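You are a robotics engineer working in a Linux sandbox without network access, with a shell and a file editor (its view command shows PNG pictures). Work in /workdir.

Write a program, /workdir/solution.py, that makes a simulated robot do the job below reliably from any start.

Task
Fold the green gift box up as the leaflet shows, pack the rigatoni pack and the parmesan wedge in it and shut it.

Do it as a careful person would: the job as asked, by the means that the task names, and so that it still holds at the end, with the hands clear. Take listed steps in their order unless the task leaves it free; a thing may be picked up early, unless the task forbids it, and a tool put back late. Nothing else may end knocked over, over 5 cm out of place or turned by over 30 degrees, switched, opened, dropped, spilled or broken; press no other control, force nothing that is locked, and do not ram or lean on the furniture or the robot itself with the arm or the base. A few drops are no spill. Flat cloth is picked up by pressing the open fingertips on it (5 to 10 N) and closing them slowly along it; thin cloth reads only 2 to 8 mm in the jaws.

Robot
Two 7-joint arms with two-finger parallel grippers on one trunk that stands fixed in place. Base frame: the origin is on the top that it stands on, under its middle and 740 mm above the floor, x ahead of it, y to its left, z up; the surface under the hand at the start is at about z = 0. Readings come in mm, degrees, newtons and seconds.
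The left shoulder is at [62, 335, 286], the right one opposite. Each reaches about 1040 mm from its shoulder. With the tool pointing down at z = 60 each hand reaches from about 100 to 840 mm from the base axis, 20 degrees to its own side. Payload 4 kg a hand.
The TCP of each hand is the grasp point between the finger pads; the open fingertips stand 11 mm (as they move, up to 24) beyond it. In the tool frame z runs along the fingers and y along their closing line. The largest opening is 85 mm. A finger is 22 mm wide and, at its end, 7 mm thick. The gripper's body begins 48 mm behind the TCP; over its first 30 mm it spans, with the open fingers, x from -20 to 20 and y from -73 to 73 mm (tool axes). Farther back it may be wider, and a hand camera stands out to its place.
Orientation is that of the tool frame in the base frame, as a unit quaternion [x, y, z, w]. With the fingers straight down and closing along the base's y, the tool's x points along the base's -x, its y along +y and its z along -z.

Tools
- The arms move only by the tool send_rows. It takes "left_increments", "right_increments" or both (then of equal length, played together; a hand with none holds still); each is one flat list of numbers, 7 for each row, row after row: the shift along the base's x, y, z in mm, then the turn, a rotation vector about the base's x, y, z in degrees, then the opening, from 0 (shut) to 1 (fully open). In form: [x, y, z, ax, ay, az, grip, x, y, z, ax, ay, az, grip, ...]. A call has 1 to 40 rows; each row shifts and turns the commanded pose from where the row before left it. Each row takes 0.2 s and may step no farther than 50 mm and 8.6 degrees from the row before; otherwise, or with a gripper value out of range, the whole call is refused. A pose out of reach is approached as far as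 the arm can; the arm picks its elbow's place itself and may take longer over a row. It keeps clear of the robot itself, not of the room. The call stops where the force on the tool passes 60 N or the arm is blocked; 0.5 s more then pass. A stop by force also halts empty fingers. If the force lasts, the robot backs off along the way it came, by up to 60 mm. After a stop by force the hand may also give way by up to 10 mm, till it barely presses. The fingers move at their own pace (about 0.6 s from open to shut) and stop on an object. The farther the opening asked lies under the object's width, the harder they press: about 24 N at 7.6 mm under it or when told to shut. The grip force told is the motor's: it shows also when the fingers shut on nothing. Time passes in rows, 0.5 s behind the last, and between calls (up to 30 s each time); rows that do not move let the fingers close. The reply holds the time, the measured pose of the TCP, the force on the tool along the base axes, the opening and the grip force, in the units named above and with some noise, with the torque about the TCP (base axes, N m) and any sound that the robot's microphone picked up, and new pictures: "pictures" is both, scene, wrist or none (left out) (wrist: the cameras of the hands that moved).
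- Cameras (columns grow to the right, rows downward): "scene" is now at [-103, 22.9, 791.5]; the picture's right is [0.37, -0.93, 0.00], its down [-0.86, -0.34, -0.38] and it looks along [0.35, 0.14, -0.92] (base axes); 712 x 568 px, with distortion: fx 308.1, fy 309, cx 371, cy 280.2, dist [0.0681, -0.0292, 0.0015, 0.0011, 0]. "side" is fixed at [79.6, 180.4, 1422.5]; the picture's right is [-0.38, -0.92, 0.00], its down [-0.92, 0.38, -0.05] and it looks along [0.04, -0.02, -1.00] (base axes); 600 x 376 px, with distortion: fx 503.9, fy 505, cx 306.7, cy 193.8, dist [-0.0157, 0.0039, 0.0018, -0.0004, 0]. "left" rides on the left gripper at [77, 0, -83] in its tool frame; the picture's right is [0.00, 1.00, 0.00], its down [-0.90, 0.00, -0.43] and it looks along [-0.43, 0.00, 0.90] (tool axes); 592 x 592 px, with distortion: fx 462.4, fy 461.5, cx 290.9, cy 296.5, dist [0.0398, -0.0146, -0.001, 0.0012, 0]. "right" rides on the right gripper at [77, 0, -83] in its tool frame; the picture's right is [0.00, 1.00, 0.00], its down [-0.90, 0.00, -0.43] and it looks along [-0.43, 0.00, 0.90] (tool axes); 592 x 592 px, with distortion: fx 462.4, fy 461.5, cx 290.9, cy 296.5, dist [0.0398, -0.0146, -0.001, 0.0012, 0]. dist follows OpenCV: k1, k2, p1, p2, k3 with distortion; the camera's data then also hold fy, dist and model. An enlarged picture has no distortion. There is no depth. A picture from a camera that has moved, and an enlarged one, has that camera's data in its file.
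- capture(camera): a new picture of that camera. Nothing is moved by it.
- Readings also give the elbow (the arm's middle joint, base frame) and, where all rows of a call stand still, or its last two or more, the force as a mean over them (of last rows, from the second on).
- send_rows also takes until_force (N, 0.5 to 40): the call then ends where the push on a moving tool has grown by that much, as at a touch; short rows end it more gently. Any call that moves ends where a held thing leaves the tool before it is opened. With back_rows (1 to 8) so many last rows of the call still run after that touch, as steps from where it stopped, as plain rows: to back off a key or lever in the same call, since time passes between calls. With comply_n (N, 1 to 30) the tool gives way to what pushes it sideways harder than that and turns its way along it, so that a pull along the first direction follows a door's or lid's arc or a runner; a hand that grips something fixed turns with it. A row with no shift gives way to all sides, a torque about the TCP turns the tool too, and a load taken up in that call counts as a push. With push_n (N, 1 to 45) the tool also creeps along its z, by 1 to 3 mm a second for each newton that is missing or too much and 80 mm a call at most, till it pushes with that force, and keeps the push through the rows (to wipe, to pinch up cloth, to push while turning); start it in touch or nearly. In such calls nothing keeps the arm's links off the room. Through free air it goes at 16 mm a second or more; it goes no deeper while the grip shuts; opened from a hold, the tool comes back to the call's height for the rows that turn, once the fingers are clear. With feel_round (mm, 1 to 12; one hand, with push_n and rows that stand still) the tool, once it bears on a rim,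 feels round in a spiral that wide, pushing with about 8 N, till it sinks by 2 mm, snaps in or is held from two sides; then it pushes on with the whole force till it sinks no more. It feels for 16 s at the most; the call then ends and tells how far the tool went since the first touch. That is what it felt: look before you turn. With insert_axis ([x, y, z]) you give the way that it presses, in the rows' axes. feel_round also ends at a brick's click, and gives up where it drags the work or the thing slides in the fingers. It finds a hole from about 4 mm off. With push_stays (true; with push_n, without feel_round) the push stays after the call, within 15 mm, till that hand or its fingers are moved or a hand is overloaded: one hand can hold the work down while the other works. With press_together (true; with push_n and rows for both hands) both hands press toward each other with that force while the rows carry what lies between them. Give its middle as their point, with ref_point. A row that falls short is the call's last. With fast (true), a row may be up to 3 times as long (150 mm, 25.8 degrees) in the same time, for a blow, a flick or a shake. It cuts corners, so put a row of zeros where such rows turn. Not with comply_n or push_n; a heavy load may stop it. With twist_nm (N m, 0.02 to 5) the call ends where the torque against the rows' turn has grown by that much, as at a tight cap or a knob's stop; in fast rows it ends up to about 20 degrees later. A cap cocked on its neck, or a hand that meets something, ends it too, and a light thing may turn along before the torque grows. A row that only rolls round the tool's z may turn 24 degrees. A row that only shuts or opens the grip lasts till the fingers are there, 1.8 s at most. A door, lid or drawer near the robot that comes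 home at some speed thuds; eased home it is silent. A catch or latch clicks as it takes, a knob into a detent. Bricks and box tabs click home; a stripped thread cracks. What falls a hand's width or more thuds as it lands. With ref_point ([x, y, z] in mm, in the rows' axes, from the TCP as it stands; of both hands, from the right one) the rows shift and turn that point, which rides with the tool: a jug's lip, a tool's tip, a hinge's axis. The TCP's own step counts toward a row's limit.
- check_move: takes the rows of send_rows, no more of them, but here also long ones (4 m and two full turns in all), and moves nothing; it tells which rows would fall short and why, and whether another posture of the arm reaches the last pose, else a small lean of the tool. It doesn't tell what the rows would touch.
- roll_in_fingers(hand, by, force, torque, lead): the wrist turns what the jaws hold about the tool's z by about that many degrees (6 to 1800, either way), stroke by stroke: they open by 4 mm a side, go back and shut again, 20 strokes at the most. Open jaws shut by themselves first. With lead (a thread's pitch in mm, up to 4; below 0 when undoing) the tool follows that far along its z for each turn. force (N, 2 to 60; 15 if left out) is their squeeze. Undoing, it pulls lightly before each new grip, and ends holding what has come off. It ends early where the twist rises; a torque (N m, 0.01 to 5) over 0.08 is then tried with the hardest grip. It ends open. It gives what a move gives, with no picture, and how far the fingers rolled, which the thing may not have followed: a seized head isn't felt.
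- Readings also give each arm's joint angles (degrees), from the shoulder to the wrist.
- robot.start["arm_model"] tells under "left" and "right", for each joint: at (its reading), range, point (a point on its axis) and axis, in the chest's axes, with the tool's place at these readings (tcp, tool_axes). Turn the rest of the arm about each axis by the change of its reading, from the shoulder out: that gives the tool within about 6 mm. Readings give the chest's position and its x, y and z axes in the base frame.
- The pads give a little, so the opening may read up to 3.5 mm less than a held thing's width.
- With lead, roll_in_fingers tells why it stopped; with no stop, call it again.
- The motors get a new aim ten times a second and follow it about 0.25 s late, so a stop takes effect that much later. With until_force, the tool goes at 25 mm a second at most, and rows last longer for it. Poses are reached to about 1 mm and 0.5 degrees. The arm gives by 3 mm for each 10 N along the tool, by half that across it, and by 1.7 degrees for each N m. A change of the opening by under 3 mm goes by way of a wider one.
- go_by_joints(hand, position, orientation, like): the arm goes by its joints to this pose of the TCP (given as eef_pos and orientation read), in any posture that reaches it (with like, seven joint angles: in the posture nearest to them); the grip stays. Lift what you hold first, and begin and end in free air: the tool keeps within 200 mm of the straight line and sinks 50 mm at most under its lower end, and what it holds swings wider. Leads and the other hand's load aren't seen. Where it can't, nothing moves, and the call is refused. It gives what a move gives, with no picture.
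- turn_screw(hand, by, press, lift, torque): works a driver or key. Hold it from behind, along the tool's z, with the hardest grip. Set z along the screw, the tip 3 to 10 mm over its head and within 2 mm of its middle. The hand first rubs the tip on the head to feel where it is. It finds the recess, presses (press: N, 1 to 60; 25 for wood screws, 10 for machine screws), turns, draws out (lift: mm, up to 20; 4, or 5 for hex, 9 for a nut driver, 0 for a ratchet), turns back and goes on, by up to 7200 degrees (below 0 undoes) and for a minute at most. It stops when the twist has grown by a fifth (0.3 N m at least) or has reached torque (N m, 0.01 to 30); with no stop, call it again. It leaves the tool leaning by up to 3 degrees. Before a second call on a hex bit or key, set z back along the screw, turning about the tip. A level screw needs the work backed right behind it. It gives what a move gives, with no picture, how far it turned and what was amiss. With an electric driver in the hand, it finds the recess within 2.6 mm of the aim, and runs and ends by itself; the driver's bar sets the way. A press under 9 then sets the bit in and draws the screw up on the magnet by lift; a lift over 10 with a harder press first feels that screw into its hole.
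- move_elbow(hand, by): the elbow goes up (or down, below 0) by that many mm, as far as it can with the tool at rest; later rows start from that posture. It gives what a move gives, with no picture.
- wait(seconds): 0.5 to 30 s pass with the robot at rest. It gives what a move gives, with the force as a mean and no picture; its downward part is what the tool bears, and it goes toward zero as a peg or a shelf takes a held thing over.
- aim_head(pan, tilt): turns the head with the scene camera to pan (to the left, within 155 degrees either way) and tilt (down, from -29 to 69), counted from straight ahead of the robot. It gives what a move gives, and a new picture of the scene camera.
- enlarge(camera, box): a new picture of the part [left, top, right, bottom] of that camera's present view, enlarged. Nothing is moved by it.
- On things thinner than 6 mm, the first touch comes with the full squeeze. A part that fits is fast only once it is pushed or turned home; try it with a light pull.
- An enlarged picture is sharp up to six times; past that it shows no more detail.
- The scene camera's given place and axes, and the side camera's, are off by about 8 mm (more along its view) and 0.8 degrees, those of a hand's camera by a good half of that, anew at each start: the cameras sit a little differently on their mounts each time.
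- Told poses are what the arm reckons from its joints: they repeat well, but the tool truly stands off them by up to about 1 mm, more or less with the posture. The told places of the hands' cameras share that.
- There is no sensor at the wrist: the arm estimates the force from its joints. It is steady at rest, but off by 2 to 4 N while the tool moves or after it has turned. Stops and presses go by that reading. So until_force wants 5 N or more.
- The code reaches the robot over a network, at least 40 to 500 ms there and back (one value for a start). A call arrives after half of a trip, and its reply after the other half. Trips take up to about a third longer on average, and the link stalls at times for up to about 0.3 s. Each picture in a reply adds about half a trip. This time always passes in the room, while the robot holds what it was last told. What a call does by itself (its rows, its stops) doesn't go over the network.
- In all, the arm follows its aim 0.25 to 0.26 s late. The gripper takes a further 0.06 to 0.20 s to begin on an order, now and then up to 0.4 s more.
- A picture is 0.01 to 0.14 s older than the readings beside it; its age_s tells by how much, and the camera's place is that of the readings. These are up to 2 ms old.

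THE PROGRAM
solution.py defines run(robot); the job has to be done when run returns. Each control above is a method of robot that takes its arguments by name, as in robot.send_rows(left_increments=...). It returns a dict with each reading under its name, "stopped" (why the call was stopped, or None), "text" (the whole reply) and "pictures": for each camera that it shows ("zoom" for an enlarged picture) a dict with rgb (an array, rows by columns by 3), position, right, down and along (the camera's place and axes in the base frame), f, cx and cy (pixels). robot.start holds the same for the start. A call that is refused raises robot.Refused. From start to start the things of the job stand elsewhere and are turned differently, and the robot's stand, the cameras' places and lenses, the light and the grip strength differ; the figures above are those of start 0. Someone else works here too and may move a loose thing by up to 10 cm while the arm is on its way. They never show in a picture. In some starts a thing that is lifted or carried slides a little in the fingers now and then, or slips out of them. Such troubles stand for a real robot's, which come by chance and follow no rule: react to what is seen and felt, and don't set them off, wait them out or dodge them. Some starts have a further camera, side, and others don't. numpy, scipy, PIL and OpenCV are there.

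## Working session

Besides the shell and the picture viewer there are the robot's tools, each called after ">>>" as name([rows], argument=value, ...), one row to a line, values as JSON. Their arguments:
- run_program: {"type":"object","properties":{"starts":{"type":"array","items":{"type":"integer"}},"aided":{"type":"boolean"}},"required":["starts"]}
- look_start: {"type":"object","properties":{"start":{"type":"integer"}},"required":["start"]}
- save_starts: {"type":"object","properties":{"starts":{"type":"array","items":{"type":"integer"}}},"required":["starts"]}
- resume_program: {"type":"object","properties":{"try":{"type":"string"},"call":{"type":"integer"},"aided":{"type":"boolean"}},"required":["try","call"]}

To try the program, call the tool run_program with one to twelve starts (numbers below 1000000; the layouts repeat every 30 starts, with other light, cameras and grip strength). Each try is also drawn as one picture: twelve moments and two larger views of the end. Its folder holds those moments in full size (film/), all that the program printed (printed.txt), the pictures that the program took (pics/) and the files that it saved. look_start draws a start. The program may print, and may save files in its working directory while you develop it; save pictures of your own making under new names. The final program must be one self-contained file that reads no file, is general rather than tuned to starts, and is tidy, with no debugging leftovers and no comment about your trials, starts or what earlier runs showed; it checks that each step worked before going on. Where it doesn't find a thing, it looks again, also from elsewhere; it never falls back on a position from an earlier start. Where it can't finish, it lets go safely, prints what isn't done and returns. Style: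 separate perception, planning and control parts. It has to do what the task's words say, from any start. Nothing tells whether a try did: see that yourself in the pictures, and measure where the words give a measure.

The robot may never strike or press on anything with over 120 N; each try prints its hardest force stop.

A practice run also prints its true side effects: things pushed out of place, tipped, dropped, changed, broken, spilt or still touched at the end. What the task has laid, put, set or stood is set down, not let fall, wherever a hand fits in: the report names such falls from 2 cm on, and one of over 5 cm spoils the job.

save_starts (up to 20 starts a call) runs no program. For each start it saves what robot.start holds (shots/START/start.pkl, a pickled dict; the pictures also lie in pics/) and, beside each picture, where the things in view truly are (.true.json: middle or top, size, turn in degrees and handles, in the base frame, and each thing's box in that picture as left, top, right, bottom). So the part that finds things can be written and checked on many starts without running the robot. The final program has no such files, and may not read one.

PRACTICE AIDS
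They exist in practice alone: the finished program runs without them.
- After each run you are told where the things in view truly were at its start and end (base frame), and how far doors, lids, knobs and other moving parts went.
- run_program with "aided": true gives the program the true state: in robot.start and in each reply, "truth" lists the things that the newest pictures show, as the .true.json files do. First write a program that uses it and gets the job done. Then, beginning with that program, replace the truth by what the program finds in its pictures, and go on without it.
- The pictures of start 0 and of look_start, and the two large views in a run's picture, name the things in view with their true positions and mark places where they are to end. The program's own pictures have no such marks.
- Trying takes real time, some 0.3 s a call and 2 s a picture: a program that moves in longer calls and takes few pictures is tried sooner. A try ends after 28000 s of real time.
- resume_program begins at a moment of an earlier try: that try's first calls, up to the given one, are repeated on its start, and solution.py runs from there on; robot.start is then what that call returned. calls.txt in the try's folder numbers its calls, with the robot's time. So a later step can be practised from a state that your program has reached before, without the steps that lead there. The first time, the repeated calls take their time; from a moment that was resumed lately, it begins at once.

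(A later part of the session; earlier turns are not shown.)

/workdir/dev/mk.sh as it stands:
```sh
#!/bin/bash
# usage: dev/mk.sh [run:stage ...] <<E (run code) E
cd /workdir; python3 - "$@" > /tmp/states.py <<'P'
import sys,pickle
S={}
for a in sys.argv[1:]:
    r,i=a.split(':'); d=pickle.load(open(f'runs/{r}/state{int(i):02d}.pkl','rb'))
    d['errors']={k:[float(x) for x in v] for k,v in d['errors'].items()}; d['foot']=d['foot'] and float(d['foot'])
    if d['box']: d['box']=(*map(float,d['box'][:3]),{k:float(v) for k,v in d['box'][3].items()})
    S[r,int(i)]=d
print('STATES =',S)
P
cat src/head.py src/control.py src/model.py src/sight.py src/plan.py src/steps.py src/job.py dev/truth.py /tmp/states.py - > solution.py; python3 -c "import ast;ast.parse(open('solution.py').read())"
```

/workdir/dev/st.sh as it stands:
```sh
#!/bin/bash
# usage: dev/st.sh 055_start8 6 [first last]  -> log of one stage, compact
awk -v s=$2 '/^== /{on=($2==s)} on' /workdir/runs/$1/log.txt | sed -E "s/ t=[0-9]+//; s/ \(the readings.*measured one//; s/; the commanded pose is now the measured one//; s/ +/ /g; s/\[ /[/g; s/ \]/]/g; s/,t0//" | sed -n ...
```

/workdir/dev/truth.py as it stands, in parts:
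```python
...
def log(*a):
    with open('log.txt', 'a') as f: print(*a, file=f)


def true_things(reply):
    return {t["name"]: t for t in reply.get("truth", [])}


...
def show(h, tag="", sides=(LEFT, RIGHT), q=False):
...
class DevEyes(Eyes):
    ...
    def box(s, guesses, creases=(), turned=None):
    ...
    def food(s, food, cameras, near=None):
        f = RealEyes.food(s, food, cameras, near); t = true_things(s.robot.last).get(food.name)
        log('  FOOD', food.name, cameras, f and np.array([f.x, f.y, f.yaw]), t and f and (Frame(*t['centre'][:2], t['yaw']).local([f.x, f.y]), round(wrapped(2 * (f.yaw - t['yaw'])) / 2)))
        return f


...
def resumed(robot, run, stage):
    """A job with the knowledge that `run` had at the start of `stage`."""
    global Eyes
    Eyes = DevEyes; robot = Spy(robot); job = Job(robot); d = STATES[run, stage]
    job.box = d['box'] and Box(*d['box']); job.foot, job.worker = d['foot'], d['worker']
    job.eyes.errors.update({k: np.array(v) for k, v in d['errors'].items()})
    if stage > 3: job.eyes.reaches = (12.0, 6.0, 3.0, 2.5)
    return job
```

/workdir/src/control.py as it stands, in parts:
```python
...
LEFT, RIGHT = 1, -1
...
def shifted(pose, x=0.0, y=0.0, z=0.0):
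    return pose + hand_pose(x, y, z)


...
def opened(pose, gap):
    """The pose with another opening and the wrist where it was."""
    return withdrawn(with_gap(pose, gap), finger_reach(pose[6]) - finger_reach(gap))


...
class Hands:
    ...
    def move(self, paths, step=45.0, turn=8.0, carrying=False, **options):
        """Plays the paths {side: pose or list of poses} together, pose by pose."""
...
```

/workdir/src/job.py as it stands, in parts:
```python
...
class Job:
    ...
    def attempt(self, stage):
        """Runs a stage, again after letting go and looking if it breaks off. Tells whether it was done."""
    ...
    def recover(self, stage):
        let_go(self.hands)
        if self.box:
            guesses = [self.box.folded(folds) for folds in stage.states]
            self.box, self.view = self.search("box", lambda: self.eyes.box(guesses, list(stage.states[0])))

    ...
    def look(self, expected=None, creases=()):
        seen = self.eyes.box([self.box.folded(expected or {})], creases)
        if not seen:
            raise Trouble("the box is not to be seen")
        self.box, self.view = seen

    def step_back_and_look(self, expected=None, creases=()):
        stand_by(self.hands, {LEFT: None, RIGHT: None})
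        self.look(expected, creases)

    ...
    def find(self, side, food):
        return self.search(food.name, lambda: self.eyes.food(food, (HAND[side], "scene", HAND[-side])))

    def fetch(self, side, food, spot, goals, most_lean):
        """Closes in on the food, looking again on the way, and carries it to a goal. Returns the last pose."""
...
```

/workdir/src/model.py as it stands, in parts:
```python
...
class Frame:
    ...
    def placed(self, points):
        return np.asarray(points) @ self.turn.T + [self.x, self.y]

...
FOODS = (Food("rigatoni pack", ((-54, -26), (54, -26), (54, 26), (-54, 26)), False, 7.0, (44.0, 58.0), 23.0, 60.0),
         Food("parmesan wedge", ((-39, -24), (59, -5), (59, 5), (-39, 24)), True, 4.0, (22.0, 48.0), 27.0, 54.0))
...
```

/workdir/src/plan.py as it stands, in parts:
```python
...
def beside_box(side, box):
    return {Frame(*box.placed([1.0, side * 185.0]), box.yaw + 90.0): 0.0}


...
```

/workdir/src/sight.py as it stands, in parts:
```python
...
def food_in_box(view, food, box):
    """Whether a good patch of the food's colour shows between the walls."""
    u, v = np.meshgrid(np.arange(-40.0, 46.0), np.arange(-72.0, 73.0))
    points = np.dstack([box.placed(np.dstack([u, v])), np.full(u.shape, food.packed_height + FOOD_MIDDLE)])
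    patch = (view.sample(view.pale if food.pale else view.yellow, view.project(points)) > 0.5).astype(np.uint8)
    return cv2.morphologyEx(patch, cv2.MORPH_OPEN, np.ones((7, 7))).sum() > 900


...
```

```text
truly, at the start (base frame, mm): green gift box middle [141.0, 154.0, 2.0], turned -115.0 degrees; rigatoni pack middle [230.0, 464.0, 10.0], turned 98.0 degrees; green gift box inside top [144.0, 152.0, 3.0], turned -115.0 degrees; parmesan wedge middle [148.0, -103.0, 9.0], turned -172.0 degrees; green gift box tuck flap middle [367.0, 50.0, 2.0], turned to -0.0 degrees (shut 90.0, open 0.0); green gift box lid middle [295.0, 83.0, 2.0], turned to -0.0 degrees (shut 90.0, open 0.0); green gift box right lid wing middle [253.0, -8.0, 2.0], turned to 0.0 degrees (shut 90.0, open 0.0); leaflet middle [530.0, 205.0, 133.0], turned -89.0 degrees; green gift box left lid wing middle [337.0, 174.0, 2.0], turned to 0.0 degrees (shut 90.0, open 0.0); green gift box back wall middle [218.0, 118.0, 2.0], turned to -0.0 degrees (shut 90.0, open 0.0); green gift box right back ear middle [172.0, 20.0, 2.0], turned to 0.0 degrees (shut 90.0, open 0.0); green gift box left back ear middle [262.0, 218.0, 2.0], turned to 0.0 degrees (shut 90.0, open 0.0); green gift box right outer wall middle [91.0, 45.0, 2.0], turned to -0.0 degrees (shut 90.0, open 0.0); green gift box right wall top middle [76.0, 13.0, 2.0], turned to 0.0 degrees (shut 90.0, open 0.0); green gift box right inner wall middle [62.0, -18.0, 2.0], turned to 0.0 degrees (shut 90.0, open 0.0); green gift box left outer wall middle [191.0, 263.0, 2.0], turned to -0.0 degrees (shut 90.0, open 0.0)
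truly, at the end (base frame, mm): green gift box middle [123.0, 75.0, 2.0], turned -122.0 degrees; rigatoni pack middle [230.0, 464.0, 10.0], turned 98.0 degrees; green gift box inside top [126.0, 73.0, 3.0], turned -122.0 degrees; parmesan wedge middle [321.0, -369.0, 9.0], turned -146.0 degrees; green gift box left inner wall middle [223.0, 236.0, 2.0], turned to 0.0 degrees (shut 90.0, open 0.0); green gift box left wall top middle [205.0, 207.0, 2.0], turned to 0.0 degrees (shut 90.0, open 0.0); green gift box left back ear middle [252.0, 123.0, 2.0], turned to 0.1 degrees (shut 90.0, open 0.0); green gift box left outer wall middle [186.0, 177.0, 2.0], turned to 0.0 degrees (shut 90.0, open 0.0); green gift box right lid wing middle [213.0, -99.0, 2.0], turned to 0.1 degrees (shut 90.0, open 0.0); green gift box left lid wing middle [320.0, 70.0, 2.0], turned to 0.1 degrees (shut 90.0, open 0.0); green gift box tuck flap middle [334.0, -57.0, 2.0], turned to 0.1 degrees (shut 90.0, open 0.0); leaflet middle [530.0, 205.0, 133.0], turned -89.0 degrees; green gift box left front ear middle [109.0, 212.0, 2.0], turned to 0.0 degrees (shut 90.0, open 0.0); green gift box lid middle [266.0, -14.0, 2.0], turned to 0.0 degrees (shut 90.0, open 0.0); green gift box back wall middle [195.0, 30.0, 2.0], turned to -0.0 degrees (shut 90.0, open 0.0); green gift box right back ear middle [136.0, -61.0, 2.0], turned to 0.1 degrees (shut 90.0, open 0.0)
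truly, parts that move: green gift box tuck flap turns from 90 (shut) to 0 (open) degrees: -0 at the start, -0 to 0.1 on the way, 0.1 at the end; green gift box lid turns from 90 (shut) to 0 (open) degrees: -0 at the start, -0 to -0 on the way, 0 at the end; green gift box right lid wing turns from 90 (shut) to 0 (open) degrees: 0 at the start, 0 to 0.1 on the way, 0.1 at the end; green gift box left lid wing turns from 90 (shut) to 0 (open) degrees: 0 at the start, 0 to 0.1 on the way, 0.1 at the end; green gift box back wall turns from 90 (shut) to 0 (open) degrees: -0 at the start, -0 to -0 on the way, -0 at the end; green gift box right back ear turns from 90 (shut) to 0 (open) degrees: 0 at the start, 0 to 0.1 on the way, 0.1 at the end; green gift box left back ear turns from 90 (shut) to 0 (open) degrees: 0 at the start, 0 to 0.1 on the way, 0.1 at the end; green gift box right outer wall turns from 90 (shut) to 0 (open) degrees: -0 at the start, -0 to -0 on the way, 0 at the end
done 74

start 165: the program ran to its end; ended at 228 s after 118 calls; force stops 0; side effects: none; picture: runs/066_start165/film.png
truly, at the start (base frame, mm): green gift box middle [145.0, 161.0, 2.0], turned -125.0 degrees; rigatoni pack middle [391.0, 250.0, 10.0], turned -79.0 degrees; green gift box inside top [149.0, 159.0, 3.0], turned -125.0 degrees; parmesan wedge middle [159.0, -95.0, 9.0], turned 110.0 degrees; leaflet middle [511.0, -94.0, 133.0], turned -92.0 degrees; green gift box tuck flap middle [351.0, 19.0, 2.0], turned to -0.0 degrees (shut 90.0, open 0.0); green gift box lid middle [285.0, 65.0, 2.0], turned to -0.0 degrees (shut 90.0, open 0.0); green gift box left lid wing middle [342.0, 147.0, 2.0], turned to 0.0 degrees (shut 90.0, open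 0.0); green gift box right lid wing middle [228.0, -17.0, 2.0], turned to 0.0 degrees (shut 90.0, open 0.0); green gift box back wall middle [216.0, 113.0, 2.0], turned to -0.0 degrees (shut 90.0, open 0.0); green gift box left back ear middle [276.0, 203.0, 2.0], turned to 0.0 degrees (shut 90.0, open 0.0); green gift box right back ear middle [153.0, 24.0, 2.0], turned to 0.0 degrees (shut 90.0, open 0.0); green gift box left outer wall middle [214.0, 260.0, 2.0], turned to -0.0 degrees (shut 90.0, open 0.0); green gift box left wall top middle [233.0, 289.0, 2.0], turned to 0.0 degrees (shut 90.0, open 0.0); green gift box left inner wall middle [253.0, 317.0, 2.0], turned to 0.0 degrees (shut 90.0, open 0.0); green gift box right outer wall middle [77.0, 63.0, 2.0], turned to -0.0 degrees (shut 90.0, open 0.0)
truly, at the end (base frame, mm): green gift box middle [121.0, 93.0, 2.0], turned -131.0 degrees; rigatoni pack middle [317.0, 362.0, 10.0], turned 144.0 degrees; green gift box inside top [124.0, 90.0, 3.0], turned -131.0 degrees; parmesan wedge middle [332.0, -353.0, 9.0], turned 34.0 degrees; green gift box left inner wall middle [246.0, 235.0, 2.0], turned to 0.0 degrees (shut 90.0, open 0.0); green gift box left wall top middle [223.0, 209.0, 2.0], turned to 0.0 degrees (shut 90.0, open 0.0); green gift box left outer wall middle [200.0, 183.0, 2.0], turned to 0.0 degrees (shut 90.0, open 0.0); green gift box left back ear middle [256.0, 119.0, 2.0], turned to 0.2 degrees (shut 90.0, open 0.0); green gift box tuck flap middle [309.0, -72.0, 2.0], turned to 0.1 degrees (shut 90.0, open 0.0); green gift box left front ear middle [130.0, 230.0, 2.0], turned to 0.0 degrees (shut 90.0, open 0.0); green gift box right lid wing middle [182.0, -94.0, 2.0], turned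 to 0.2 degrees (shut 90.0, open 0.0); green gift box left lid wing middle [315.0, 56.0, 2.0], turned to 0.1 degrees (shut 90.0, open 0.0); leaflet middle [511.0, -94.0, 133.0], turned -92.0 degrees; green gift box lid middle [248.0, -19.0, 2.0], turned to -0.0 degrees (shut 90.0, open 0.0); green gift box back wall middle [186.0, 37.0, 2.0], turned to -0.0 degrees (shut 90.0, open 0.0); green gift box front wall middle [57.0, 149.0, 2.0], turned to 0.0 degrees (shut 90.0, open 0.0)
truly, parts that move: green gift box tuck flap turns from 90 (shut) to 0 (open) degrees: -0 at the start, -0 to 0.1 on the way, 0.1 at the end; green gift box lid turns from 90 (shut) to 0 (open) degrees: -0 at the start, -0 to -0 on the way, -0 at the end; green gift box left lid wing turns from 90 (shut) to 0 (open) degrees: 0 at the start, 0 to 0.1 on the way, 0.1 at the end; green gift box right lid wing turns from 90 (shut) to 0 (open) degrees: 0 at the start, 0 to 0.2 on the way, 0.2 at the end; green gift box back wall turns from 90 (shut) to 0 (open) degrees: -0 at the start, -0 to -0 on the way, -0 at the end; green gift box left back ear turns from 90 (shut) to 0 (open) degrees: 0 at the start, 0 to 0.2 on the way, 0.2 at the end; green gift box right back ear turns from 90 (shut) to 0 (open) degrees: 0 at the start, 0 to 0.1 on the way, 0.1 at the end; green gift box left outer wall turns from 90 (shut) to 0 (open) degrees: -0 at the start, -0 to -0 on the way, 0 at the end
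take the parmesan wedge out of the blank's way: stopped in row 1 (right hand): the held thing left the tool; the commanded pose is now the measured one
done 117

start 150: the program ran to its end; ended at 131 s after 72 calls; force stops 0; side effects: none; picture: runs/066_start150/film.png
truly, at the start (base frame, mm): green gift box middle [137.0, 143.0, 2.0], turned -119.0 degrees; rigatoni pack middle [251.0, 497.0, 10.0], turned -178.0 degrees; green gift box inside top [140.0, 141.0, 3.0], turned -119.0 degrees; parmesan wedge middle [159.0, -188.0, 9.0], turned -145.0 degrees; leaflet middle [501.0, 77.0, 133.0], turned -87.0 degrees; green gift box tuck flap middle [356.0, 24.0, 2.0], turned to -0.0 degrees (shut 90.0, open 0.0); green gift box lid middle [285.0, 62.0, 2.0], turned to -0.0 degrees (shut 90.0, open 0.0); green gift box left lid wing middle [333.0, 150.0, 2.0], turned to 0.0 degrees (shut 90.0, open 0.0); green gift box right lid wing middle [237.0, -26.0, 2.0], turned to 0.0 degrees (shut 90.0, open 0.0); green gift box back wall middle [212.0, 102.0, 2.0], turned to -0.0 degrees (shut 90.0, open 0.0); green gift box left back ear middle [262.0, 198.0, 2.0], turned to 0.0 degrees (shut 90.0, open 0.0); green gift box right back ear middle [158.0, 8.0, 2.0], turned to 0.0 degrees (shut 90.0, open 0.0); green gift box left outer wall middle [194.0, 249.0, 2.0], turned to -0.0 degrees (shut 90.0, open 0.0); green gift box left wall top middle [211.0, 279.0, 2.0], turned to 0.0 degrees (shut 90.0, open 0.0); green gift box right outer wall middle [79.0, 38.0, 2.0], turned to -0.0 degrees (shut 90.0, open 0.0); green gift box left inner wall middle [227.0, 309.0, 2.0], turned to 0.0 degrees (shut 90.0, open 0.0)
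truly, at the end (base frame, mm): green gift box middle [101.0, 77.0, 2.0], turned -126.0 degrees; rigatoni pack middle [251.0, 497.0, 10.0], turned -178.0 degrees; green gift box inside top [104.0, 75.0, 3.0], turned -126.0 degrees; parmesan wedge middle [306.0, -365.0, 9.0], turned -145.0 degrees; green gift box left inner wall middle [213.0, 230.0, 2.0], turned to 0.0 degrees (shut 90.0, open 0.0); green gift box left wall top middle [193.0, 202.0, 2.0], turned to 0.0 degrees (shut 90.0, open 0.0); green gift box left back ear middle [233.0, 115.0, 2.0], turned to 0.1 degrees (shut 90.0, open 0.0); green gift box left outer wall middle [172.0, 174.0, 2.0], turned to -0.0 degrees (shut 90.0, open 0.0); green gift box tuck flap middle [302.0, -70.0, 2.0], turned to 0.1 degrees (shut 90.0, open 0.0); green gift box right lid wing middle [179.0, -104.0, 2.0], turned to 0.1 degrees (shut 90.0, open 0.0); green gift box left lid wing middle [297.0, 58.0, 2.0], turned to 0.1 degrees (shut 90.0, open 0.0); green gift box left front ear middle [98.0, 215.0, 2.0], turned to 0.0 degrees (shut 90.0, open 0.0); leaflet middle [501.0, 77.0, 133.0], turned -87.0 degrees; green gift box lid middle [238.0, -23.0, 2.0], turned to 0.0 degrees (shut 90.0, open 0.0); green gift box back wall middle [170.0, 27.0, 2.0], turned to -0.0 degrees (shut 90.0, open 0.0); green gift box right back ear middle [105.0, -60.0, 2.0], turned to 0.1 degrees (shut 90.0, open 0.0)
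truly, parts that move: green gift box tuck flap turns from 90 (shut) to 0 (open) degrees: -0 at the start, -0 to 0.1 on the way, 0.1 at the end; green gift box lid turns from 90 (shut) to 0 (open) degrees: -0 at the start, -0 to -0 on the way, 0 at the end; green gift box left lid wing turns from 90 (shut) to 0 (open) degrees: 0 at the start, 0 to 0.1 on the way, 0.1 at the end; green gift box right lid wing turns from 90 (shut) to 0 (open) degrees: 0 at the start, 0 to 0.1 on the way, 0.1 at the end; green gift box back wall turns from 90 (shut) to 0 (open) degrees: -0 at the start, -0 to -0 on the way, -0 at the end; green gift box left back ear turns from 90 (shut) to 0 (open) degrees: 0 at the start, 0 to 0.1 on the way, 0.1 at the end; green gift box right back ear turns from 90 (shut) to 0 (open) degrees: 0 at the start, 0 to 0.1 on the way, 0.1 at the end; green gift box left outer wall turns from 90 (shut) to 0 (open) degrees: -0 at the start, -0 to -0 on the way, -0 at the end
done 71

start 157: the program ran to its end; ended at 232 s after 115 calls; force stops 0; side effects: none; picture: runs/066_start157/film.png
truly, at the start (base frame, mm): green gift box middle [80.0, 157.0, 2.0], turned -91.0 degrees; rigatoni pack middle [180.0, 429.0, 10.0], turned 73.0 degrees; green gift box inside top [84.0, 157.0, 3.0], turned -91.0 degrees; parmesan wedge middle [362.0, -162.0, 9.0], turned -107.0 degrees; leaflet middle [519.0, 221.0, 133.0], turned -91.0 degrees; green gift box tuck flap middle [330.0, 154.0, 2.0], turned to -0.0 degrees (shut 90.0, open 0.0); green gift box right lid wing middle [248.0, 55.0, 2.0], turned to 0.0 degrees (shut 90.0, open 0.0); green gift box lid middle [250.0, 155.0, 2.0], turned to -0.0 degrees (shut 90.0, open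 0.0); green gift box right back ear middle [163.0, 47.0, 2.0], turned to 0.0 degrees (shut 90.0, open 0.0); green gift box back wall middle [166.0, 156.0, 2.0], turned to -0.0 degrees (shut 90.0, open 0.0); green gift box left lid wing middle [252.0, 255.0, 2.0], turned to 0.0 degrees (shut 90.0, open 0.0); green gift box right outer wall middle [78.0, 37.0, 2.0], turned to -0.0 degrees (shut 90.0, open 0.0); green gift box right wall top middle [78.0, 3.0, 2.0], turned to 0.0 degrees (shut 90.0, open 0.0); green gift box right inner wall middle [77.0, -32.0, 2.0], turned to 0.0 degrees (shut 90.0, open 0.0); green gift box left back ear middle [166.0, 265.0, 2.0], turned to 0.0 degrees (shut 90.0, open 0.0); green gift box left inner wall middle [83.0, 347.0, 2.0], turned to 0.0 degrees (shut 90.0, open 0.0)
truly, at the end (base frame, mm): green gift box middle [86.0, 51.0, 2.0], turned -103.0 degrees; rigatoni pack middle [327.0, 360.0, 10.0], turned -35.0 degrees; green gift box inside top [89.0, 50.0, 3.0], turned -103.0 degrees; parmesan wedge middle [323.0, -366.0, 9.0], turned -146.0 degrees; green gift box left lid wing middle [273.0, 111.0, 2.0], turned to 0.1 degrees (shut 90.0, open 0.0); green gift box left back ear middle [191.0, 138.0, 2.0], turned to 0.1 degrees (shut 90.0, open 0.0); green gift box right lid wing middle [229.0, -84.0, 2.0], turned to 0.1 degrees (shut 90.0, open 0.0); leaflet middle [519.0, 221.0, 133.0], turned -91.0 degrees; green gift box left inner wall middle [127.0, 235.0, 2.0], turned to 0.0 degrees (shut 90.0, open 0.0); green gift box left wall top middle [119.0, 202.0, 2.0], turned to 0.0 degrees (shut 90.0, open 0.0); green gift box left outer wall middle [112.0, 168.0, 2.0], turned to 0.0 degrees (shut 90.0, open 0.0); green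 gift box right back ear middle [144.0, -74.0, 2.0], turned to 0.1 degrees (shut 90.0, open 0.0); green gift box lid middle [251.0, 14.0, 2.0], turned to 0.0 degrees (shut 90.0, open 0.0); green gift box back wall middle [169.0, 32.0, 2.0], turned to -0.0 degrees (shut 90.0, open 0.0); green gift box tuck flap middle [329.0, -4.0, 2.0], turned to 0.2 degrees (shut 90.0, open 0.0); green gift box right inner wall middle [44.0, -134.0, 2.0], turned to 0.0 degrees (shut 90.0, open 0.0)
truly, parts that move: green gift box tuck flap turns from 90 (shut) to 0 (open) degrees: -0 at the start, -0 to 0.2 on the way, 0.2 at the end; green gift box right lid wing turns from 90 (shut) to 0 (open) degrees: 0 at the start, 0 to 0.1 on the way, 0.1 at the end; green gift box lid turns from 90 (shut) to 0 (open) degrees: -0 at the start, -0 to -0 on the way, 0 at the end; green gift box right back ear turns from 90 (shut) to 0 (open) degrees: 0 at the start, 0 to 0.1 on the way, 0.1 at the end; green gift box back wall turns from 90 (shut) to 0 (open) degrees: -0 at the start, -0 to -0 on the way, -0 at the end; green gift box left lid wing turns from 90 (shut) to 0 (open) degrees: 0 at the start, 0 to 0.1 on the way, 0.1 at the end; green gift box right outer wall turns from 90 (shut) to 0 (open) degrees: -0 at the start, -0 to -0 on the way, 0 at the end; green gift box right wall top turns from 90 (shut) to 0 (open) degrees: 0 at the start, 0 to 0 on the way, 0 at the end
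done 114

start 168: the program ran to its end; ended at 165 s after 74 calls; force stops 0; side effects: none; picture: runs/066_start168/film.png
truly, at the start (base frame, mm): green gift box middle [110.0, -117.0, 2.0], turned -88.0 degrees; rigatoni pack middle [177.0, 226.0, 10.0], turned -142.0 degrees; green gift box inside top [114.0, -117.0, 3.0], turned -88.0 degrees; parmesan wedge middle [292.0, -472.0, 9.0], turned -169.0 degrees; green gift box tuck flap middle [359.0, -109.0, 2.0], turned to -0.0 degrees (shut 90.0, open 0.0); leaflet middle [519.0, -194.0, 133.0], turned -92.0 degrees; green gift box left lid wing middle [276.0, -11.0, 2.0], turned to 0.0 degrees (shut 90.0, open 0.0); green gift box lid middle [279.0, -111.0, 2.0], turned to -0.0 degrees (shut 90.0, open 0.0); green gift box right lid wing middle [283.0, -212.0, 2.0], turned to 0.0 degrees (shut 90.0, open 0.0); green gift box back wall middle [196.0, -114.0, 2.0], turned to -0.0 degrees (shut 90.0, open 0.0); green gift box left back ear middle [190.0, -6.0, 2.0], turned to 0.0 degrees (shut 90.0, open 0.0); green gift box right back ear middle [198.0, -223.0, 2.0], turned to 0.0 degrees (shut 90.0, open 0.0); green gift box left outer wall middle [106.0, 3.0, 2.0], turned to -0.0 degrees (shut 90.0, open 0.0); green gift box left wall top middle [105.0, 38.0, 2.0], turned to 0.0 degrees (shut 90.0, open 0.0); green gift box left inner wall middle [104.0, 72.0, 2.0], turned to 0.0 degrees (shut 90.0, open 0.0); green gift box right outer wall middle [114.0, -237.0, 2.0], turned to -0.0 degrees (shut 90.0, open 0.0)
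truly, at the end (base frame, mm): green gift box middle [88.0, -44.0, 2.0], turned -80.0 degrees; rigatoni pack middle [259.0, 366.0, 10.0], turned 144.0 degrees; green gift box inside top [92.0, -44.0, 3.0], turned -80.0 degrees; parmesan wedge middle [292.0, -472.0, 9.0], turned -169.0 degrees; green gift box right lid wing middle [273.0, -112.0, 2.0], turned to 0.1 degrees (shut 90.0, open 0.0); green gift box right back ear middle [191.0, -136.0, 2.0], turned to 0.1 degrees (shut 90.0, open 0.0); green gift box left lid wing middle [237.0, 85.0, 2.0], turned to 0.1 degrees (shut 90.0, open 0.0); leaflet middle [519.0, -194.0, 133.0], turned -92.0 degrees; green gift box right inner wall middle [122.0, -230.0, 2.0], turned to 0.0 degrees (shut 90.0, open 0.0); green gift box right wall top middle [116.0, -197.0, 2.0], turned to 0.0 degrees (shut 90.0, open 0.0); green gift box right outer wall middle [110.0, -162.0, 2.0], turned to -0.0 degrees (shut 90.0, open 0.0); green gift box left back ear middle [152.0, 78.0, 2.0], turned to 0.1 degrees (shut 90.0, open 0.0); green gift box lid middle [255.0, -14.0, 2.0], turned to 0.0 degrees (shut 90.0, open 0.0); green gift box back wall middle [173.0, -29.0, 2.0], turned to -0.0 degrees (shut 90.0, open 0.0); green gift box tuck flap middle [334.0, 0.0, 2.0], turned to 0.1 degrees (shut 90.0, open 0.0); green gift box left inner wall middle [55.0, 142.0, 2.0], turned to 0.0 degrees (shut 90.0, open 0.0)
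truly, parts that move: green gift box tuck flap turns from 90 (shut) to 0 (open) degrees: -0 at the start, -0 to 0.1 on the way, 0.1 at the end; green gift box left lid wing turns from 90 (shut) to 0 (open) degrees: 0 at the start, 0 to 0.1 on the way, 0.1 at the end; green gift box lid turns from 90 (shut) to 0 (open) degrees: -0 at the start, -0 to -0 on the way, 0 at the end; green gift box right lid wing turns from 90 (shut) to 0 (open) degrees: 0 at the start, 0 to 0.1 on the way, 0.1 at the end; green gift box back wall turns from 90 (shut) to 0 (open) degrees: -0 at the start, -0 to -0 on the way, -0 at the end; green gift box left back ear turns from 90 (shut) to 0 (open) degrees: 0 at the start, 0 to 0.1 on the way, 0.1 at the end; green gift box right back ear turns from 90 (shut) to 0 (open) degrees: 0 at the start, 0 to 0.1 on the way, 0.1 at the end; green gift box left outer wall turns from 90 (shut) to 0 (open) degrees: -0 at the start, -0 to -0 on the way, 0 at the end
done 73

start 159: the program ran to its end; ended at 168 s after 95 calls; force stops 0; side effects: none; picture: runs/066_start159/film.png
truly, at the start (base frame, mm): green gift box middle [107.0, -149.0, 2.0], turned -86.0 degrees; rigatoni pack middle [154.0, 175.0, 10.0], turned -40.0 degrees; green gift box inside top [111.0, -149.0, 3.0], turned -86.0 degrees; parmesan wedge middle [382.0, -307.0, 9.0], turned 172.0 degrees; leaflet middle [508.0, 30.0, 133.0], turned -93.0 degrees; green gift box tuck flap middle [356.0, -133.0, 2.0], turned to -0.0 degrees (shut 90.0, open 0.0); green gift box left lid wing middle [270.0, -38.0, 2.0], turned to 0.0 degrees (shut 90.0, open 0.0); green gift box lid middle [276.0, -138.0, 2.0], turned to -0.0 degrees (shut 90.0, open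 0.0); green gift box left back ear middle [184.0, -35.0, 2.0], turned to 0.0 degrees (shut 90.0, open 0.0); green gift box back wall middle [192.0, -144.0, 2.0], turned to -0.0 degrees (shut 90.0, open 0.0); green gift box right lid wing middle [283.0, -238.0, 2.0], turned to 0.0 degrees (shut 90.0, open 0.0); green gift box right back ear middle [198.0, -252.0, 2.0], turned to 0.0 degrees (shut 90.0, open 0.0); green gift box left outer wall middle [99.0, -29.0, 2.0], turned to -0.0 degrees (shut 90.0, open 0.0); green gift box left wall top middle [97.0, 5.0, 2.0], turned to 0.0 degrees (shut 90.0, open 0.0); green gift box left inner wall middle [95.0, 40.0, 2.0], turned to 0.0 degrees (shut 90.0, open 0.0)
truly, at the end (base frame, mm): green gift box middle [74.0, -40.0, 2.0], turned -76.0 degrees; rigatoni pack middle [304.0, 361.0, 10.0], turned -35.0 degrees; green gift box inside top [78.0, -39.0, 3.0], turned -76.0 degrees; parmesan wedge middle [304.0, -359.0, 9.0], turned -150.0 degrees; green gift box right lid wing middle [263.0, -97.0, 2.0], turned to 0.1 degrees (shut 90.0, open 0.0); green gift box left lid wing middle [215.0, 97.0, 2.0], turned to 0.2 degrees (shut 90.0, open 0.0); green gift box right back ear middle [181.0, -126.0, 2.0], turned to 0.1 degrees (shut 90.0, open 0.0); green gift box right inner wall middle [119.0, -224.0, 2.0], turned to 0.0 degrees (shut 90.0, open 0.0); green gift box right wall top middle [111.0, -190.0, 2.0], turned to 0.0 degrees (shut 90.0, open 0.0); green gift box right outer wall middle [102.0, -157.0, 2.0], turned to -0.0 degrees (shut 90.0, open 0.0); green gift box left back ear middle [130.0, 86.0, 2.0], turned to 0.1 degrees (shut 90.0, open 0.0); green gift box tuck flap middle [317.0, 19.0, 2.0], turned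 to 0.2 degrees (shut 90.0, open 0.0); green gift box lid middle [239.0, 0.0, 2.0], turned to 0.0 degrees (shut 90.0, open 0.0); green gift box back wall middle [157.0, -20.0, 2.0], turned to -0.0 degrees (shut 90.0, open 0.0); leaflet middle [508.0, 30.0, 133.0], turned -93.0 degrees; green gift box left inner wall middle [30.0, 144.0, 2.0], turned to 0.0 degrees (shut 90.0, open 0.0)
truly, parts that move: green gift box tuck flap turns from 90 (shut) to 0 (open) degrees: -0 at the start, -0 to 0.2 on the way, 0.2 at the end; green gift box left lid wing turns from 90 (shut) to 0 (open) degrees: 0 at the start, 0 to 0.2 on the way, 0.2 at the end; green gift box lid turns from 90 (shut) to 0 (open) degrees: -0 at the start, -0 to -0 on the way, 0 at the end; green gift box left back ear turns from 90 (shut) to 0 (open) degrees: 0 at the start, 0 to 0.1 on the way, 0.1 at the end; green gift box back wall turns from 90 (shut) to 0 (open) degrees: -0 at the start, -0 to -0 on the way, -0 at the end; green gift box right lid wing turns from 90 (shut) to 0 (open) degrees: 0 at the start, 0 to 0.1 on the way, 0.1 at the end; green gift box right back ear turns from 90 (shut) to 0 (open) degrees: 0 at the start, 0 to 0.1 on the way, 0.1 at the end; green gift box left outer wall turns from 90 (shut) to 0 (open) degrees: -0 at the start, -0 to -0 on the way, 0 at the end
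put the parmesan wedge aside: stopped in row 4 (right hand): the held thing left the tool; the commanded pose is now the measured one
done 94

start 167: the program ran to its end; ended at 234 s after 113 calls; force stops 0; side effects: none; picture: runs/066_start167/film.png
truly, at the start (base frame, mm): green gift box middle [103.0, -149.0, 2.0], turned -84.0 degrees; rigatoni pack middle [184.0, 210.0, 10.0], turned -173.0 degrees; green gift box inside top [107.0, -148.0, 3.0], turned -84.0 degrees; parmesan wedge middle [286.0, -342.0, 9.0], turned -35.0 degrees; leaflet middle [507.0, 0.0, 133.0], turned -85.0 degrees; green gift box tuck flap middle [351.0, -122.0, 2.0], turned to -0.0 degrees (shut 90.0, open 0.0); green gift box lid middle [272.0, -130.0, 2.0], turned to -0.0 degrees (shut 90.0, open 0.0); green gift box left lid wing middle [261.0, -31.0, 2.0], turned to 0.0 degrees (shut 90.0, open 0.0); green gift box right lid wing middle [282.0, -230.0, 2.0], turned to 0.0 degrees (shut 90.0, open 0.0); green gift box back wall middle [188.0, -139.0, 2.0], turned to -0.0 degrees (shut 90.0, open 0.0); green gift box left back ear middle [175.0, -31.0, 2.0], turned to 0.0 degrees (shut 90.0, open 0.0); green gift box right back ear middle [198.0, -248.0, 2.0], turned to 0.0 degrees (shut 90.0, open 0.0)
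truly, at the end (base frame, mm): green gift box middle [69.0, -37.0, 2.0], turned -73.0 degrees; rigatoni pack middle [287.0, 355.0, 10.0], turned 160.0 degrees; green gift box inside top [73.0, -36.0, 3.0], turned -73.0 degrees; parmesan wedge middle [327.0, -352.0, 9.0], turned 35.0 degrees; green gift box right lid wing middle [260.0, -85.0, 2.0], turned to 0.1 degrees (shut 90.0, open 0.0); green gift box left lid wing middle [203.0, 107.0, 2.0], turned to 0.2 degrees (shut 90.0, open 0.0); green gift box right back ear middle [181.0, -118.0, 2.0], turned to 0.1 degrees (shut 90.0, open 0.0); green gift box right inner wall middle [123.0, -219.0, 2.0], turned to 0.0 degrees (shut 90.0, open 0.0); green gift box right wall top middle [113.0, -186.0, 2.0], turned to 0.0 degrees (shut 90.0, open 0.0); green gift box tuck flap middle [308.0, 34.0, 2.0], turned to 0.1 degrees (shut 90.0, open 0.0); green gift box right outer wall middle [103.0, -152.0, 2.0], turned to 0.0 degrees (shut 90.0, open 0.0); green gift box left back ear middle [118.0, 91.0, 2.0], turned to 0.1 degrees (shut 90.0, open 0.0); green gift box lid middle [231.0, 11.0, 2.0], turned to 0.0 degrees (shut 90.0, open 0.0); green gift box back wall middle [151.0, -13.0, 2.0], turned to -0.0 degrees (shut 90.0, open 0.0); leaflet middle [507.0, 0.0, 133.0], turned -85.0 degrees; green gift box right front ear middle [20.0, -166.0, 2.0], turned to 0.0 degrees (shut 90.0, open 0.0)
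truly, parts that move: green gift box tuck flap turns from 90 (shut) to 0 (open) degrees: -0 at the start, -0 to 0.1 on the way, 0.1 at the end; green gift box lid turns from 90 (shut) to 0 (open) degrees: -0 at the start, -0 to -0 on the way, 0 at the end; green gift box left lid wing turns from 90 (shut) to 0 (open) degrees: 0 at the start, 0 to 0.2 on the way, 0.2 at the end; green gift box right lid wing turns from 90 (shut) to 0 (open) degrees: 0 at the start, 0 to 0.1 on the way, 0.1 at the end; green gift box back wall turns from 90 (shut) to 0 (open) degrees: -0 at the start, -0 to -0 on the way, -0 at the end; green gift box left back ear turns from 90 (shut) to 0 (open) degrees: 0 at the start, 0 to 0.1 on the way, 0.1 at the end; green gift box right back ear turns from 90 (shut) to 0 (open) degrees: 0 at the start, 0 to 0.1 on the way, 0.1 at the end; green gift box left inner wall turns from 90 (shut) to 0 (open) degrees: 0 at the start, 0 to 0 on the way, 0 at the end
done 112

start 98: the program ran to its end; ended at 248 s after 105 calls; force stops 0; side effects: none; picture: runs/066_start98/film.png
truly, at the start (base frame, mm): green gift box middle [38.0, 162.0, 2.0], turned -101.0 degrees; rigatoni pack middle [193.0, 416.0, 10.0], turned 119.0 degrees; green gift box inside top [41.0, 162.0, 3.0], turned -101.0 degrees; parmesan wedge middle [143.0, -113.0, 9.0], turned -157.0 degrees; leaflet middle [466.0, 205.0, 133.0], turned -88.0 degrees; green gift box tuck flap middle [282.0, 113.0, 2.0], turned to -0.0 degrees (shut 90.0, open 0.0); green gift box lid middle [204.0, 129.0, 2.0], turned to -0.0 degrees (shut 90.0, open 0.0); green gift box right lid wing middle [184.0, 31.0, 2.0], turned to 0.0 degrees (shut 90.0, open 0.0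); green gift box left lid wing middle [224.0, 227.0, 2.0], turned to 0.0 degrees (shut 90.0, open 0.0); green gift box back wall middle [122.0, 145.0, 2.0], turned to -0.0 degrees (shut 90.0, open 0.0); green gift box right back ear middle [98.0, 39.0, 2.0], turned to 0.0 degrees (shut 90.0, open 0.0); green gift box left back ear middle [142.0, 252.0, 2.0], turned to 0.0 degrees (shut 90.0, open 0.0)
truly, at the end (base frame, mm): green gift box middle [38.0, 45.0, 2.0], turned -111.0 degrees; rigatoni pack middle [245.0, 362.0, 10.0], turned 145.0 degrees; green gift box inside top [41.0, 44.0, 3.0], turned -111.0 degrees; parmesan wedge middle [258.0, -367.0, 9.0], turned -147.0 degrees; leaflet middle [466.0, 205.0, 133.0], turned -88.0 degrees; green gift box left lid wing middle [232.0, 78.0, 2.0], turned to 0.1 degrees (shut 90.0, open 0.0); green gift box left back ear middle [155.0, 116.0, 2.0], turned to 0.1 degrees (shut 90.0, open 0.0); green gift box right lid wing middle [160.0, -109.0, 2.0], turned to 0.2 degrees (shut 90.0, open 0.0); green gift box tuck flap middle [271.0, -44.0, 2.0], turned to 0.2 degrees (shut 90.0, open 0.0); green gift box left inner wall middle [105.0, 222.0, 2.0], turned to 0.0 degrees (shut 90.0, open 0.0); green gift box left wall top middle [93.0, 190.0, 2.0], turned to 0.0 degrees (shut 90.0, open 0.0); green gift box left outer wall middle [81.0, 157.0, 2.0], turned to -0.0 degrees (shut 90.0, open 0.0); green gift box lid middle [196.0, -16.0, 2.0], turned to 0.0 degrees (shut 90.0, open 0.0); green gift box right back ear middle [77.0, -87.0, 2.0], turned to 0.1 degrees (shut 90.0, open 0.0); green gift box back wall middle [118.0, 14.0, 2.0], turned to -0.0 degrees (shut 90.0, open 0.0); green gift box left front ear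 middle [-2.0, 177.0, 2.0], turned to 0.0 degrees (shut 90.0, open 0.0)
truly, parts that move: green gift box tuck flap turns from 90 (shut) to 0 (open) degrees: -0 at the start, -0 to 0.2 on the way, 0.2 at the end; green gift box lid turns from 90 (shut) to 0 (open) degrees: -0 at the start, -0 to -0 on the way, 0 at the end; green gift box right lid wing turns from 90 (shut) to 0 (open) degrees: 0 at the start, 0 to 0.2 on the way, 0.2 at the end; green gift box left lid wing turns from 90 (shut) to 0 (open) degrees: 0 at the start, 0 to 0.1 on the way, 0.1 at the end; green gift box back wall turns from 90 (shut) to 0 (open) degrees: -0 at the start, -0 to -0 on the way, -0 at the end; green gift box right back ear turns from 90 (shut) to 0 (open) degrees: 0 at the start, 0 to 0.1 on the way, 0.1 at the end; green gift box left back ear turns from 90 (shut) to 0 (open) degrees: 0 at the start, 0 to 0.1 on the way, 0.1 at the end; green gift box left outer wall turns from 90 (shut) to 0 (open) degrees: -0 at the start, -0 to -0 on the way, -0 at the end
done 104

start 112: the program ran to its end; ended at 178 s after 90 calls; force stops 0; side effects: none; picture: runs/066_start112/film.png
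truly, at the start (base frame, mm): green gift box middle [135.0, 137.0, 2.0], turned -108.0 degrees; rigatoni pack middle [195.0, 451.0, 10.0], turned -147.0 degrees; green gift box inside top [139.0, 136.0, 3.0], turned -108.0 degrees; parmesan wedge middle [144.0, -143.0, 9.0], turned 147.0 degrees; leaflet middle [533.0, 152.0, 133.0], turned -90.0 degrees; green gift box tuck flap middle [373.0, 62.0, 2.0], turned to -0.0 degrees (shut 90.0, open 0.0); green gift box right lid wing middle [267.0, -9.0, 2.0], turned to 0.0 degrees (shut 90.0, open 0.0); green gift box lid middle [297.0, 86.0, 2.0], turned to -0.0 degrees (shut 90.0, open 0.0); green gift box left lid wing middle [327.0, 182.0, 2.0], turned to 0.0 degrees (shut 90.0, open 0.0); green gift box back wall middle [217.0, 111.0, 2.0], turned to -0.0 degrees (shut 90.0, open 0.0); green gift box right back ear middle [182.0, 8.0, 2.0], turned to 0.0 degrees (shut 90.0, open 0.0); green gift box left back ear middle [248.0, 216.0, 2.0], turned to 0.0 degrees (shut 90.0, open 0.0); green gift box right outer wall middle [99.0, 23.0, 2.0], turned to -0.0 degrees (shut 90.0, open 0.0); green gift box right wall top middle [88.0, -10.0, 2.0], turned to 0.0 degrees (shut 90.0, open 0.0); green gift box left inner wall middle [192.0, 318.0, 2.0], turned to 0.0 degrees (shut 90.0, open 0.0); green gift box right inner wall middle [78.0, -43.0, 2.0], turned to 0.0 degrees (shut 90.0, open 0.0)
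truly, at the end (base frame, mm): green gift box middle [103.0, 58.0, 2.0], turned -117.0 degrees; rigatoni pack middle [195.0, 451.0, 10.0], turned -147.0 degrees; green gift box inside top [106.0, 56.0, 3.0], turned -117.0 degrees; parmesan wedge middle [323.0, -368.0, 9.0], turned -144.0 degrees; green gift box left inner wall middle [189.0, 226.0, 2.0], turned to 0.0 degrees (shut 90.0, open 0.0); green gift box left wall top middle [174.0, 196.0, 2.0], turned to 0.0 degrees (shut 90.0, open 0.0); green gift box left back ear middle [227.0, 116.0, 2.0], turned to 0.1 degrees (shut 90.0, open 0.0); green gift box right lid wing middle [208.0, -109.0, 2.0], turned to 0.1 degrees (shut 90.0, open 0.0); green gift box left outer wall middle [158.0, 165.0, 2.0], turned to 0.0 degrees (shut 90.0, open 0.0); green gift box left lid wing middle [299.0, 69.0, 2.0], turned to 0.1 degrees (shut 90.0, open 0.0); green gift box tuck flap middle [325.0, -56.0, 2.0], turned to 0.1 degrees (shut 90.0, open 0.0); leaflet middle [533.0, 152.0, 133.0], turned -90.0 degrees; green gift box lid middle [253.0, -20.0, 2.0], turned to 0.0 degrees (shut 90.0, open 0.0); green gift box left front ear middle [78.0, 193.0, 2.0], turned to 0.0 degrees (shut 90.0, open 0.0); green gift box right back ear middle [128.0, -77.0, 2.0], turned to 0.1 degrees (shut 90.0, open 0.0); green gift box back wall middle [179.0, 19.0, 2.0], turned to -0.0 degrees (shut 90.0, open 0.0)
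truly, parts that move: green gift box tuck flap turns from 90 (shut) to 0 (open) degrees: -0 at the start, -0 to 0.1 on the way, 0.1 at the end; green gift box right lid wing turns from 90 (shut) to 0 (open) degrees: 0 at the start, 0 to 0.1 on the way, 0.1 at the end; green gift box lid turns from 90 (shut) to 0 (open) degrees: -0 at the start, -0 to -0 on the way, 0 at the end; green gift box left lid wing turns from 90 (shut) to 0 (open) degrees: 0 at the start, 0 to 0.1 on the way, 0.1 at the end; green gift box back wall turns from 90 (shut) to 0 (open) degrees: -0 at the start, -0 to -0 on the way, -0 at the end; green gift box right back ear turns from 90 (shut) to 0 (open) degrees: 0 at the start, 0 to 0.1 on the way, 0.1 at the end; green gift box left back ear turns from 90 (shut) to 0 (open) degrees: 0 at the start, 0 to 0.1 on the way, 0.1 at the end; green gift box right outer wall turns from 90 (shut) to 0 (open) degrees: -0 at the start, -0 to -0 on the way, 0 at the end
done 89
```

```bash
cd /workdir; W=200 dev/st.sh 066_start165 2 | head -20; W=200 dev/st.sh 066_start159 5 | head -20; grep -h "FOOD" runs/066*/log.txt | grep -v "('" | sed -E 's/.*\(array\(\[ *([-0-9.]+), *([-0-9.]+)\]\), ([-0-9]+)\)/\1 \2 \3/' | awk '{a=($2<0?-$2:$2); if(a>m)m=a; b=($3<0?-$3:$3); if(b>n)n=b} END{print "max lateral",m,"max yaw",n}'; grep -h "WIDE" runs/066_start168/log.txt runs/066_start167/log.txt
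```

```text
== 2 take the parmesan wedge out of the blank's way call 12
 FOOD parmesan wedge ('right', 'scene', 'left') [147.1 -112.5 109.5] (array([-12.4, 17.2]), -1)
 FOOD parmesan wedge ['right'] [162.7 -104. 109.4] (array([-9.7, -0.4]), -1)
 FOOD parmesan wedge ['right'] [162.7 -104.2 109.4] (array([-9.9, -0.3]), -1)
 FOOD parmesan wedge ['right'] [162.3 -102.8 109.5] (array([-8.4, -0.4]), 0)
grip parmesan wedge |r e=[-0.2 -0.4 1.2] F=[0 2 -2] w=34.6 q=[80 34 4 131 13 28 -159] ey=-96 | 145.1,161.5,-34.6 
carried |r e=[0.7 -0.9 0.1] F=[1 -1 -2] w=0.0 q=[19 33 21 132 -5 30 -140] ey=-263 | 145.3,161.3,-34.5 
 ! 31 send_rows stopped in row 1 (right hand): the held thing left the tool
TROUBLE stopped in row 1 (right hand): the held thing left the tool |l e=[0. 0. 0.] F=[4 3 -1] w=85.3 q=[13 -4 13 122 1 62 0] ey=342 |r e=[0. 0. 0.] F=[1 -2 -2] w=0.0 q=[19 33 21 132 -5 30 -140] ey=-2
 LOOK 1 call 38 true 145.3 161.3 -34.5 err -16.2 -5.3 -0.4 share 0.86
 FOOD parmesan wedge ('right', 'scene', 'left') [285.6 -338.6 42.3] (array([-12. , 0.8]), -1)
== 5 put the parmesan wedge aside call 74
 FOOD parmesan wedge ('right', 'scene', 'left') [392.2 -307.5 170.5] (array([-10.1, -0.9]), -1)
 FOOD parmesan wedge ['right'] [391.6 -307.6 171.6] (array([-9.6, -0.7]), 0)
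 FOOD parmesan wedge ['right'] [389.9 -307.5 171.8] (array([-7.9, -0.6]), 0)
grip parmesan wedge |r e=[0.1 -0.1 1.4] F=[0 0 0] w=34.4 q=[16 36 18 124 -25 29 14] ey=-267 | 74.1,-40.0,13.7 
 ! 88 send_rows stopped in row 4 (right hand): the held thing left the tool
TROUBLE stopped in row 4 (right hand): the held thing left the tool |l e=[0. 0. 0.] F=[2 0 -1] w=84.8 q=[3 -4 5 122 0 62 1] ey=337 |r e=[0. 0. 0.] F=[1 0 0] w=0.0 q=[4 28 10 138 -5 18 45] ey=-323 | 74
 LOOK 4 call 92 true 74.0 -40.2 13.8 err -1.2 1.8 -0.3 share 0.92
 FOOD parmesan wedge ('right', 'scene', 'left') [312.7 -353.1 210.4] (array([-10.5, -0.8]), 0)
DONE
max lateral rigatoni max yaw wedge
   WIDE 15 left elbow 359 wrist 384
   WIDE 19 left elbow 372 wrist 339
```

```bash
cd /workdir && sed -i 's/    if stage > 3: job.eyes.reaches = (12.0, 6.0, 3.0, 2.5)/    if stage > 3: job.eyes.reaches, job.eyes.unsure = (12.0, 6.0, 3.0, 2.5), ()/' dev/truth.py && cat > /tmp/drop.sh <<'S'
#!/bin/bash
# usage: drop.sh RUN V FINISH
cd /workdir; dev/mk.sh $1:14 <<E
def run(robot):
    job = resumed(robot, '$1', 14); hands = job.hands; food = FOODS[1]; side = RIGHT
    job.step_back_and_look(creases=("lid",)); show(hands, 'begin')
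    spot = job.find(side, food)
    job.fetch(side, food, spot, beside_box(side, job.box), 20.0)
    over = shifted(hands.aim[side], z=62.0)
    there = np.concatenate([job.box.placed([1.0, $2]), over[2:]])
    hands.move({side: [over, there]}, step=25, carrying=True)
    hands.move({side: [opened(there, 50.0)] * 3})
    stages = list(job.stages())
    job.recover(stages[14])
    log('in box', food_in_box(job.view, food, job.box), true_things(job.hands.robot.last).get(food.name))
    if $3: print(job.attempt(stages[14])); job.look(); log(true_things(job.hands.robot.last).get(food.name))
E
S
chmod +x /tmp/drop.sh; grep "^== 14" runs/065_start130/log.txt runs/065_start139/log.txt runs/065_start148/log.txt; /tmp/drop.sh 065_start148 -80 0
```

```text
runs/065_start130/log.txt:== 14 pack the parmesan wedge call 365
runs/065_start139/log.txt:== 14 pack the parmesan wedge call 317
runs/065_start148/log.txt:== 14 pack the parmesan wedge call 330
```

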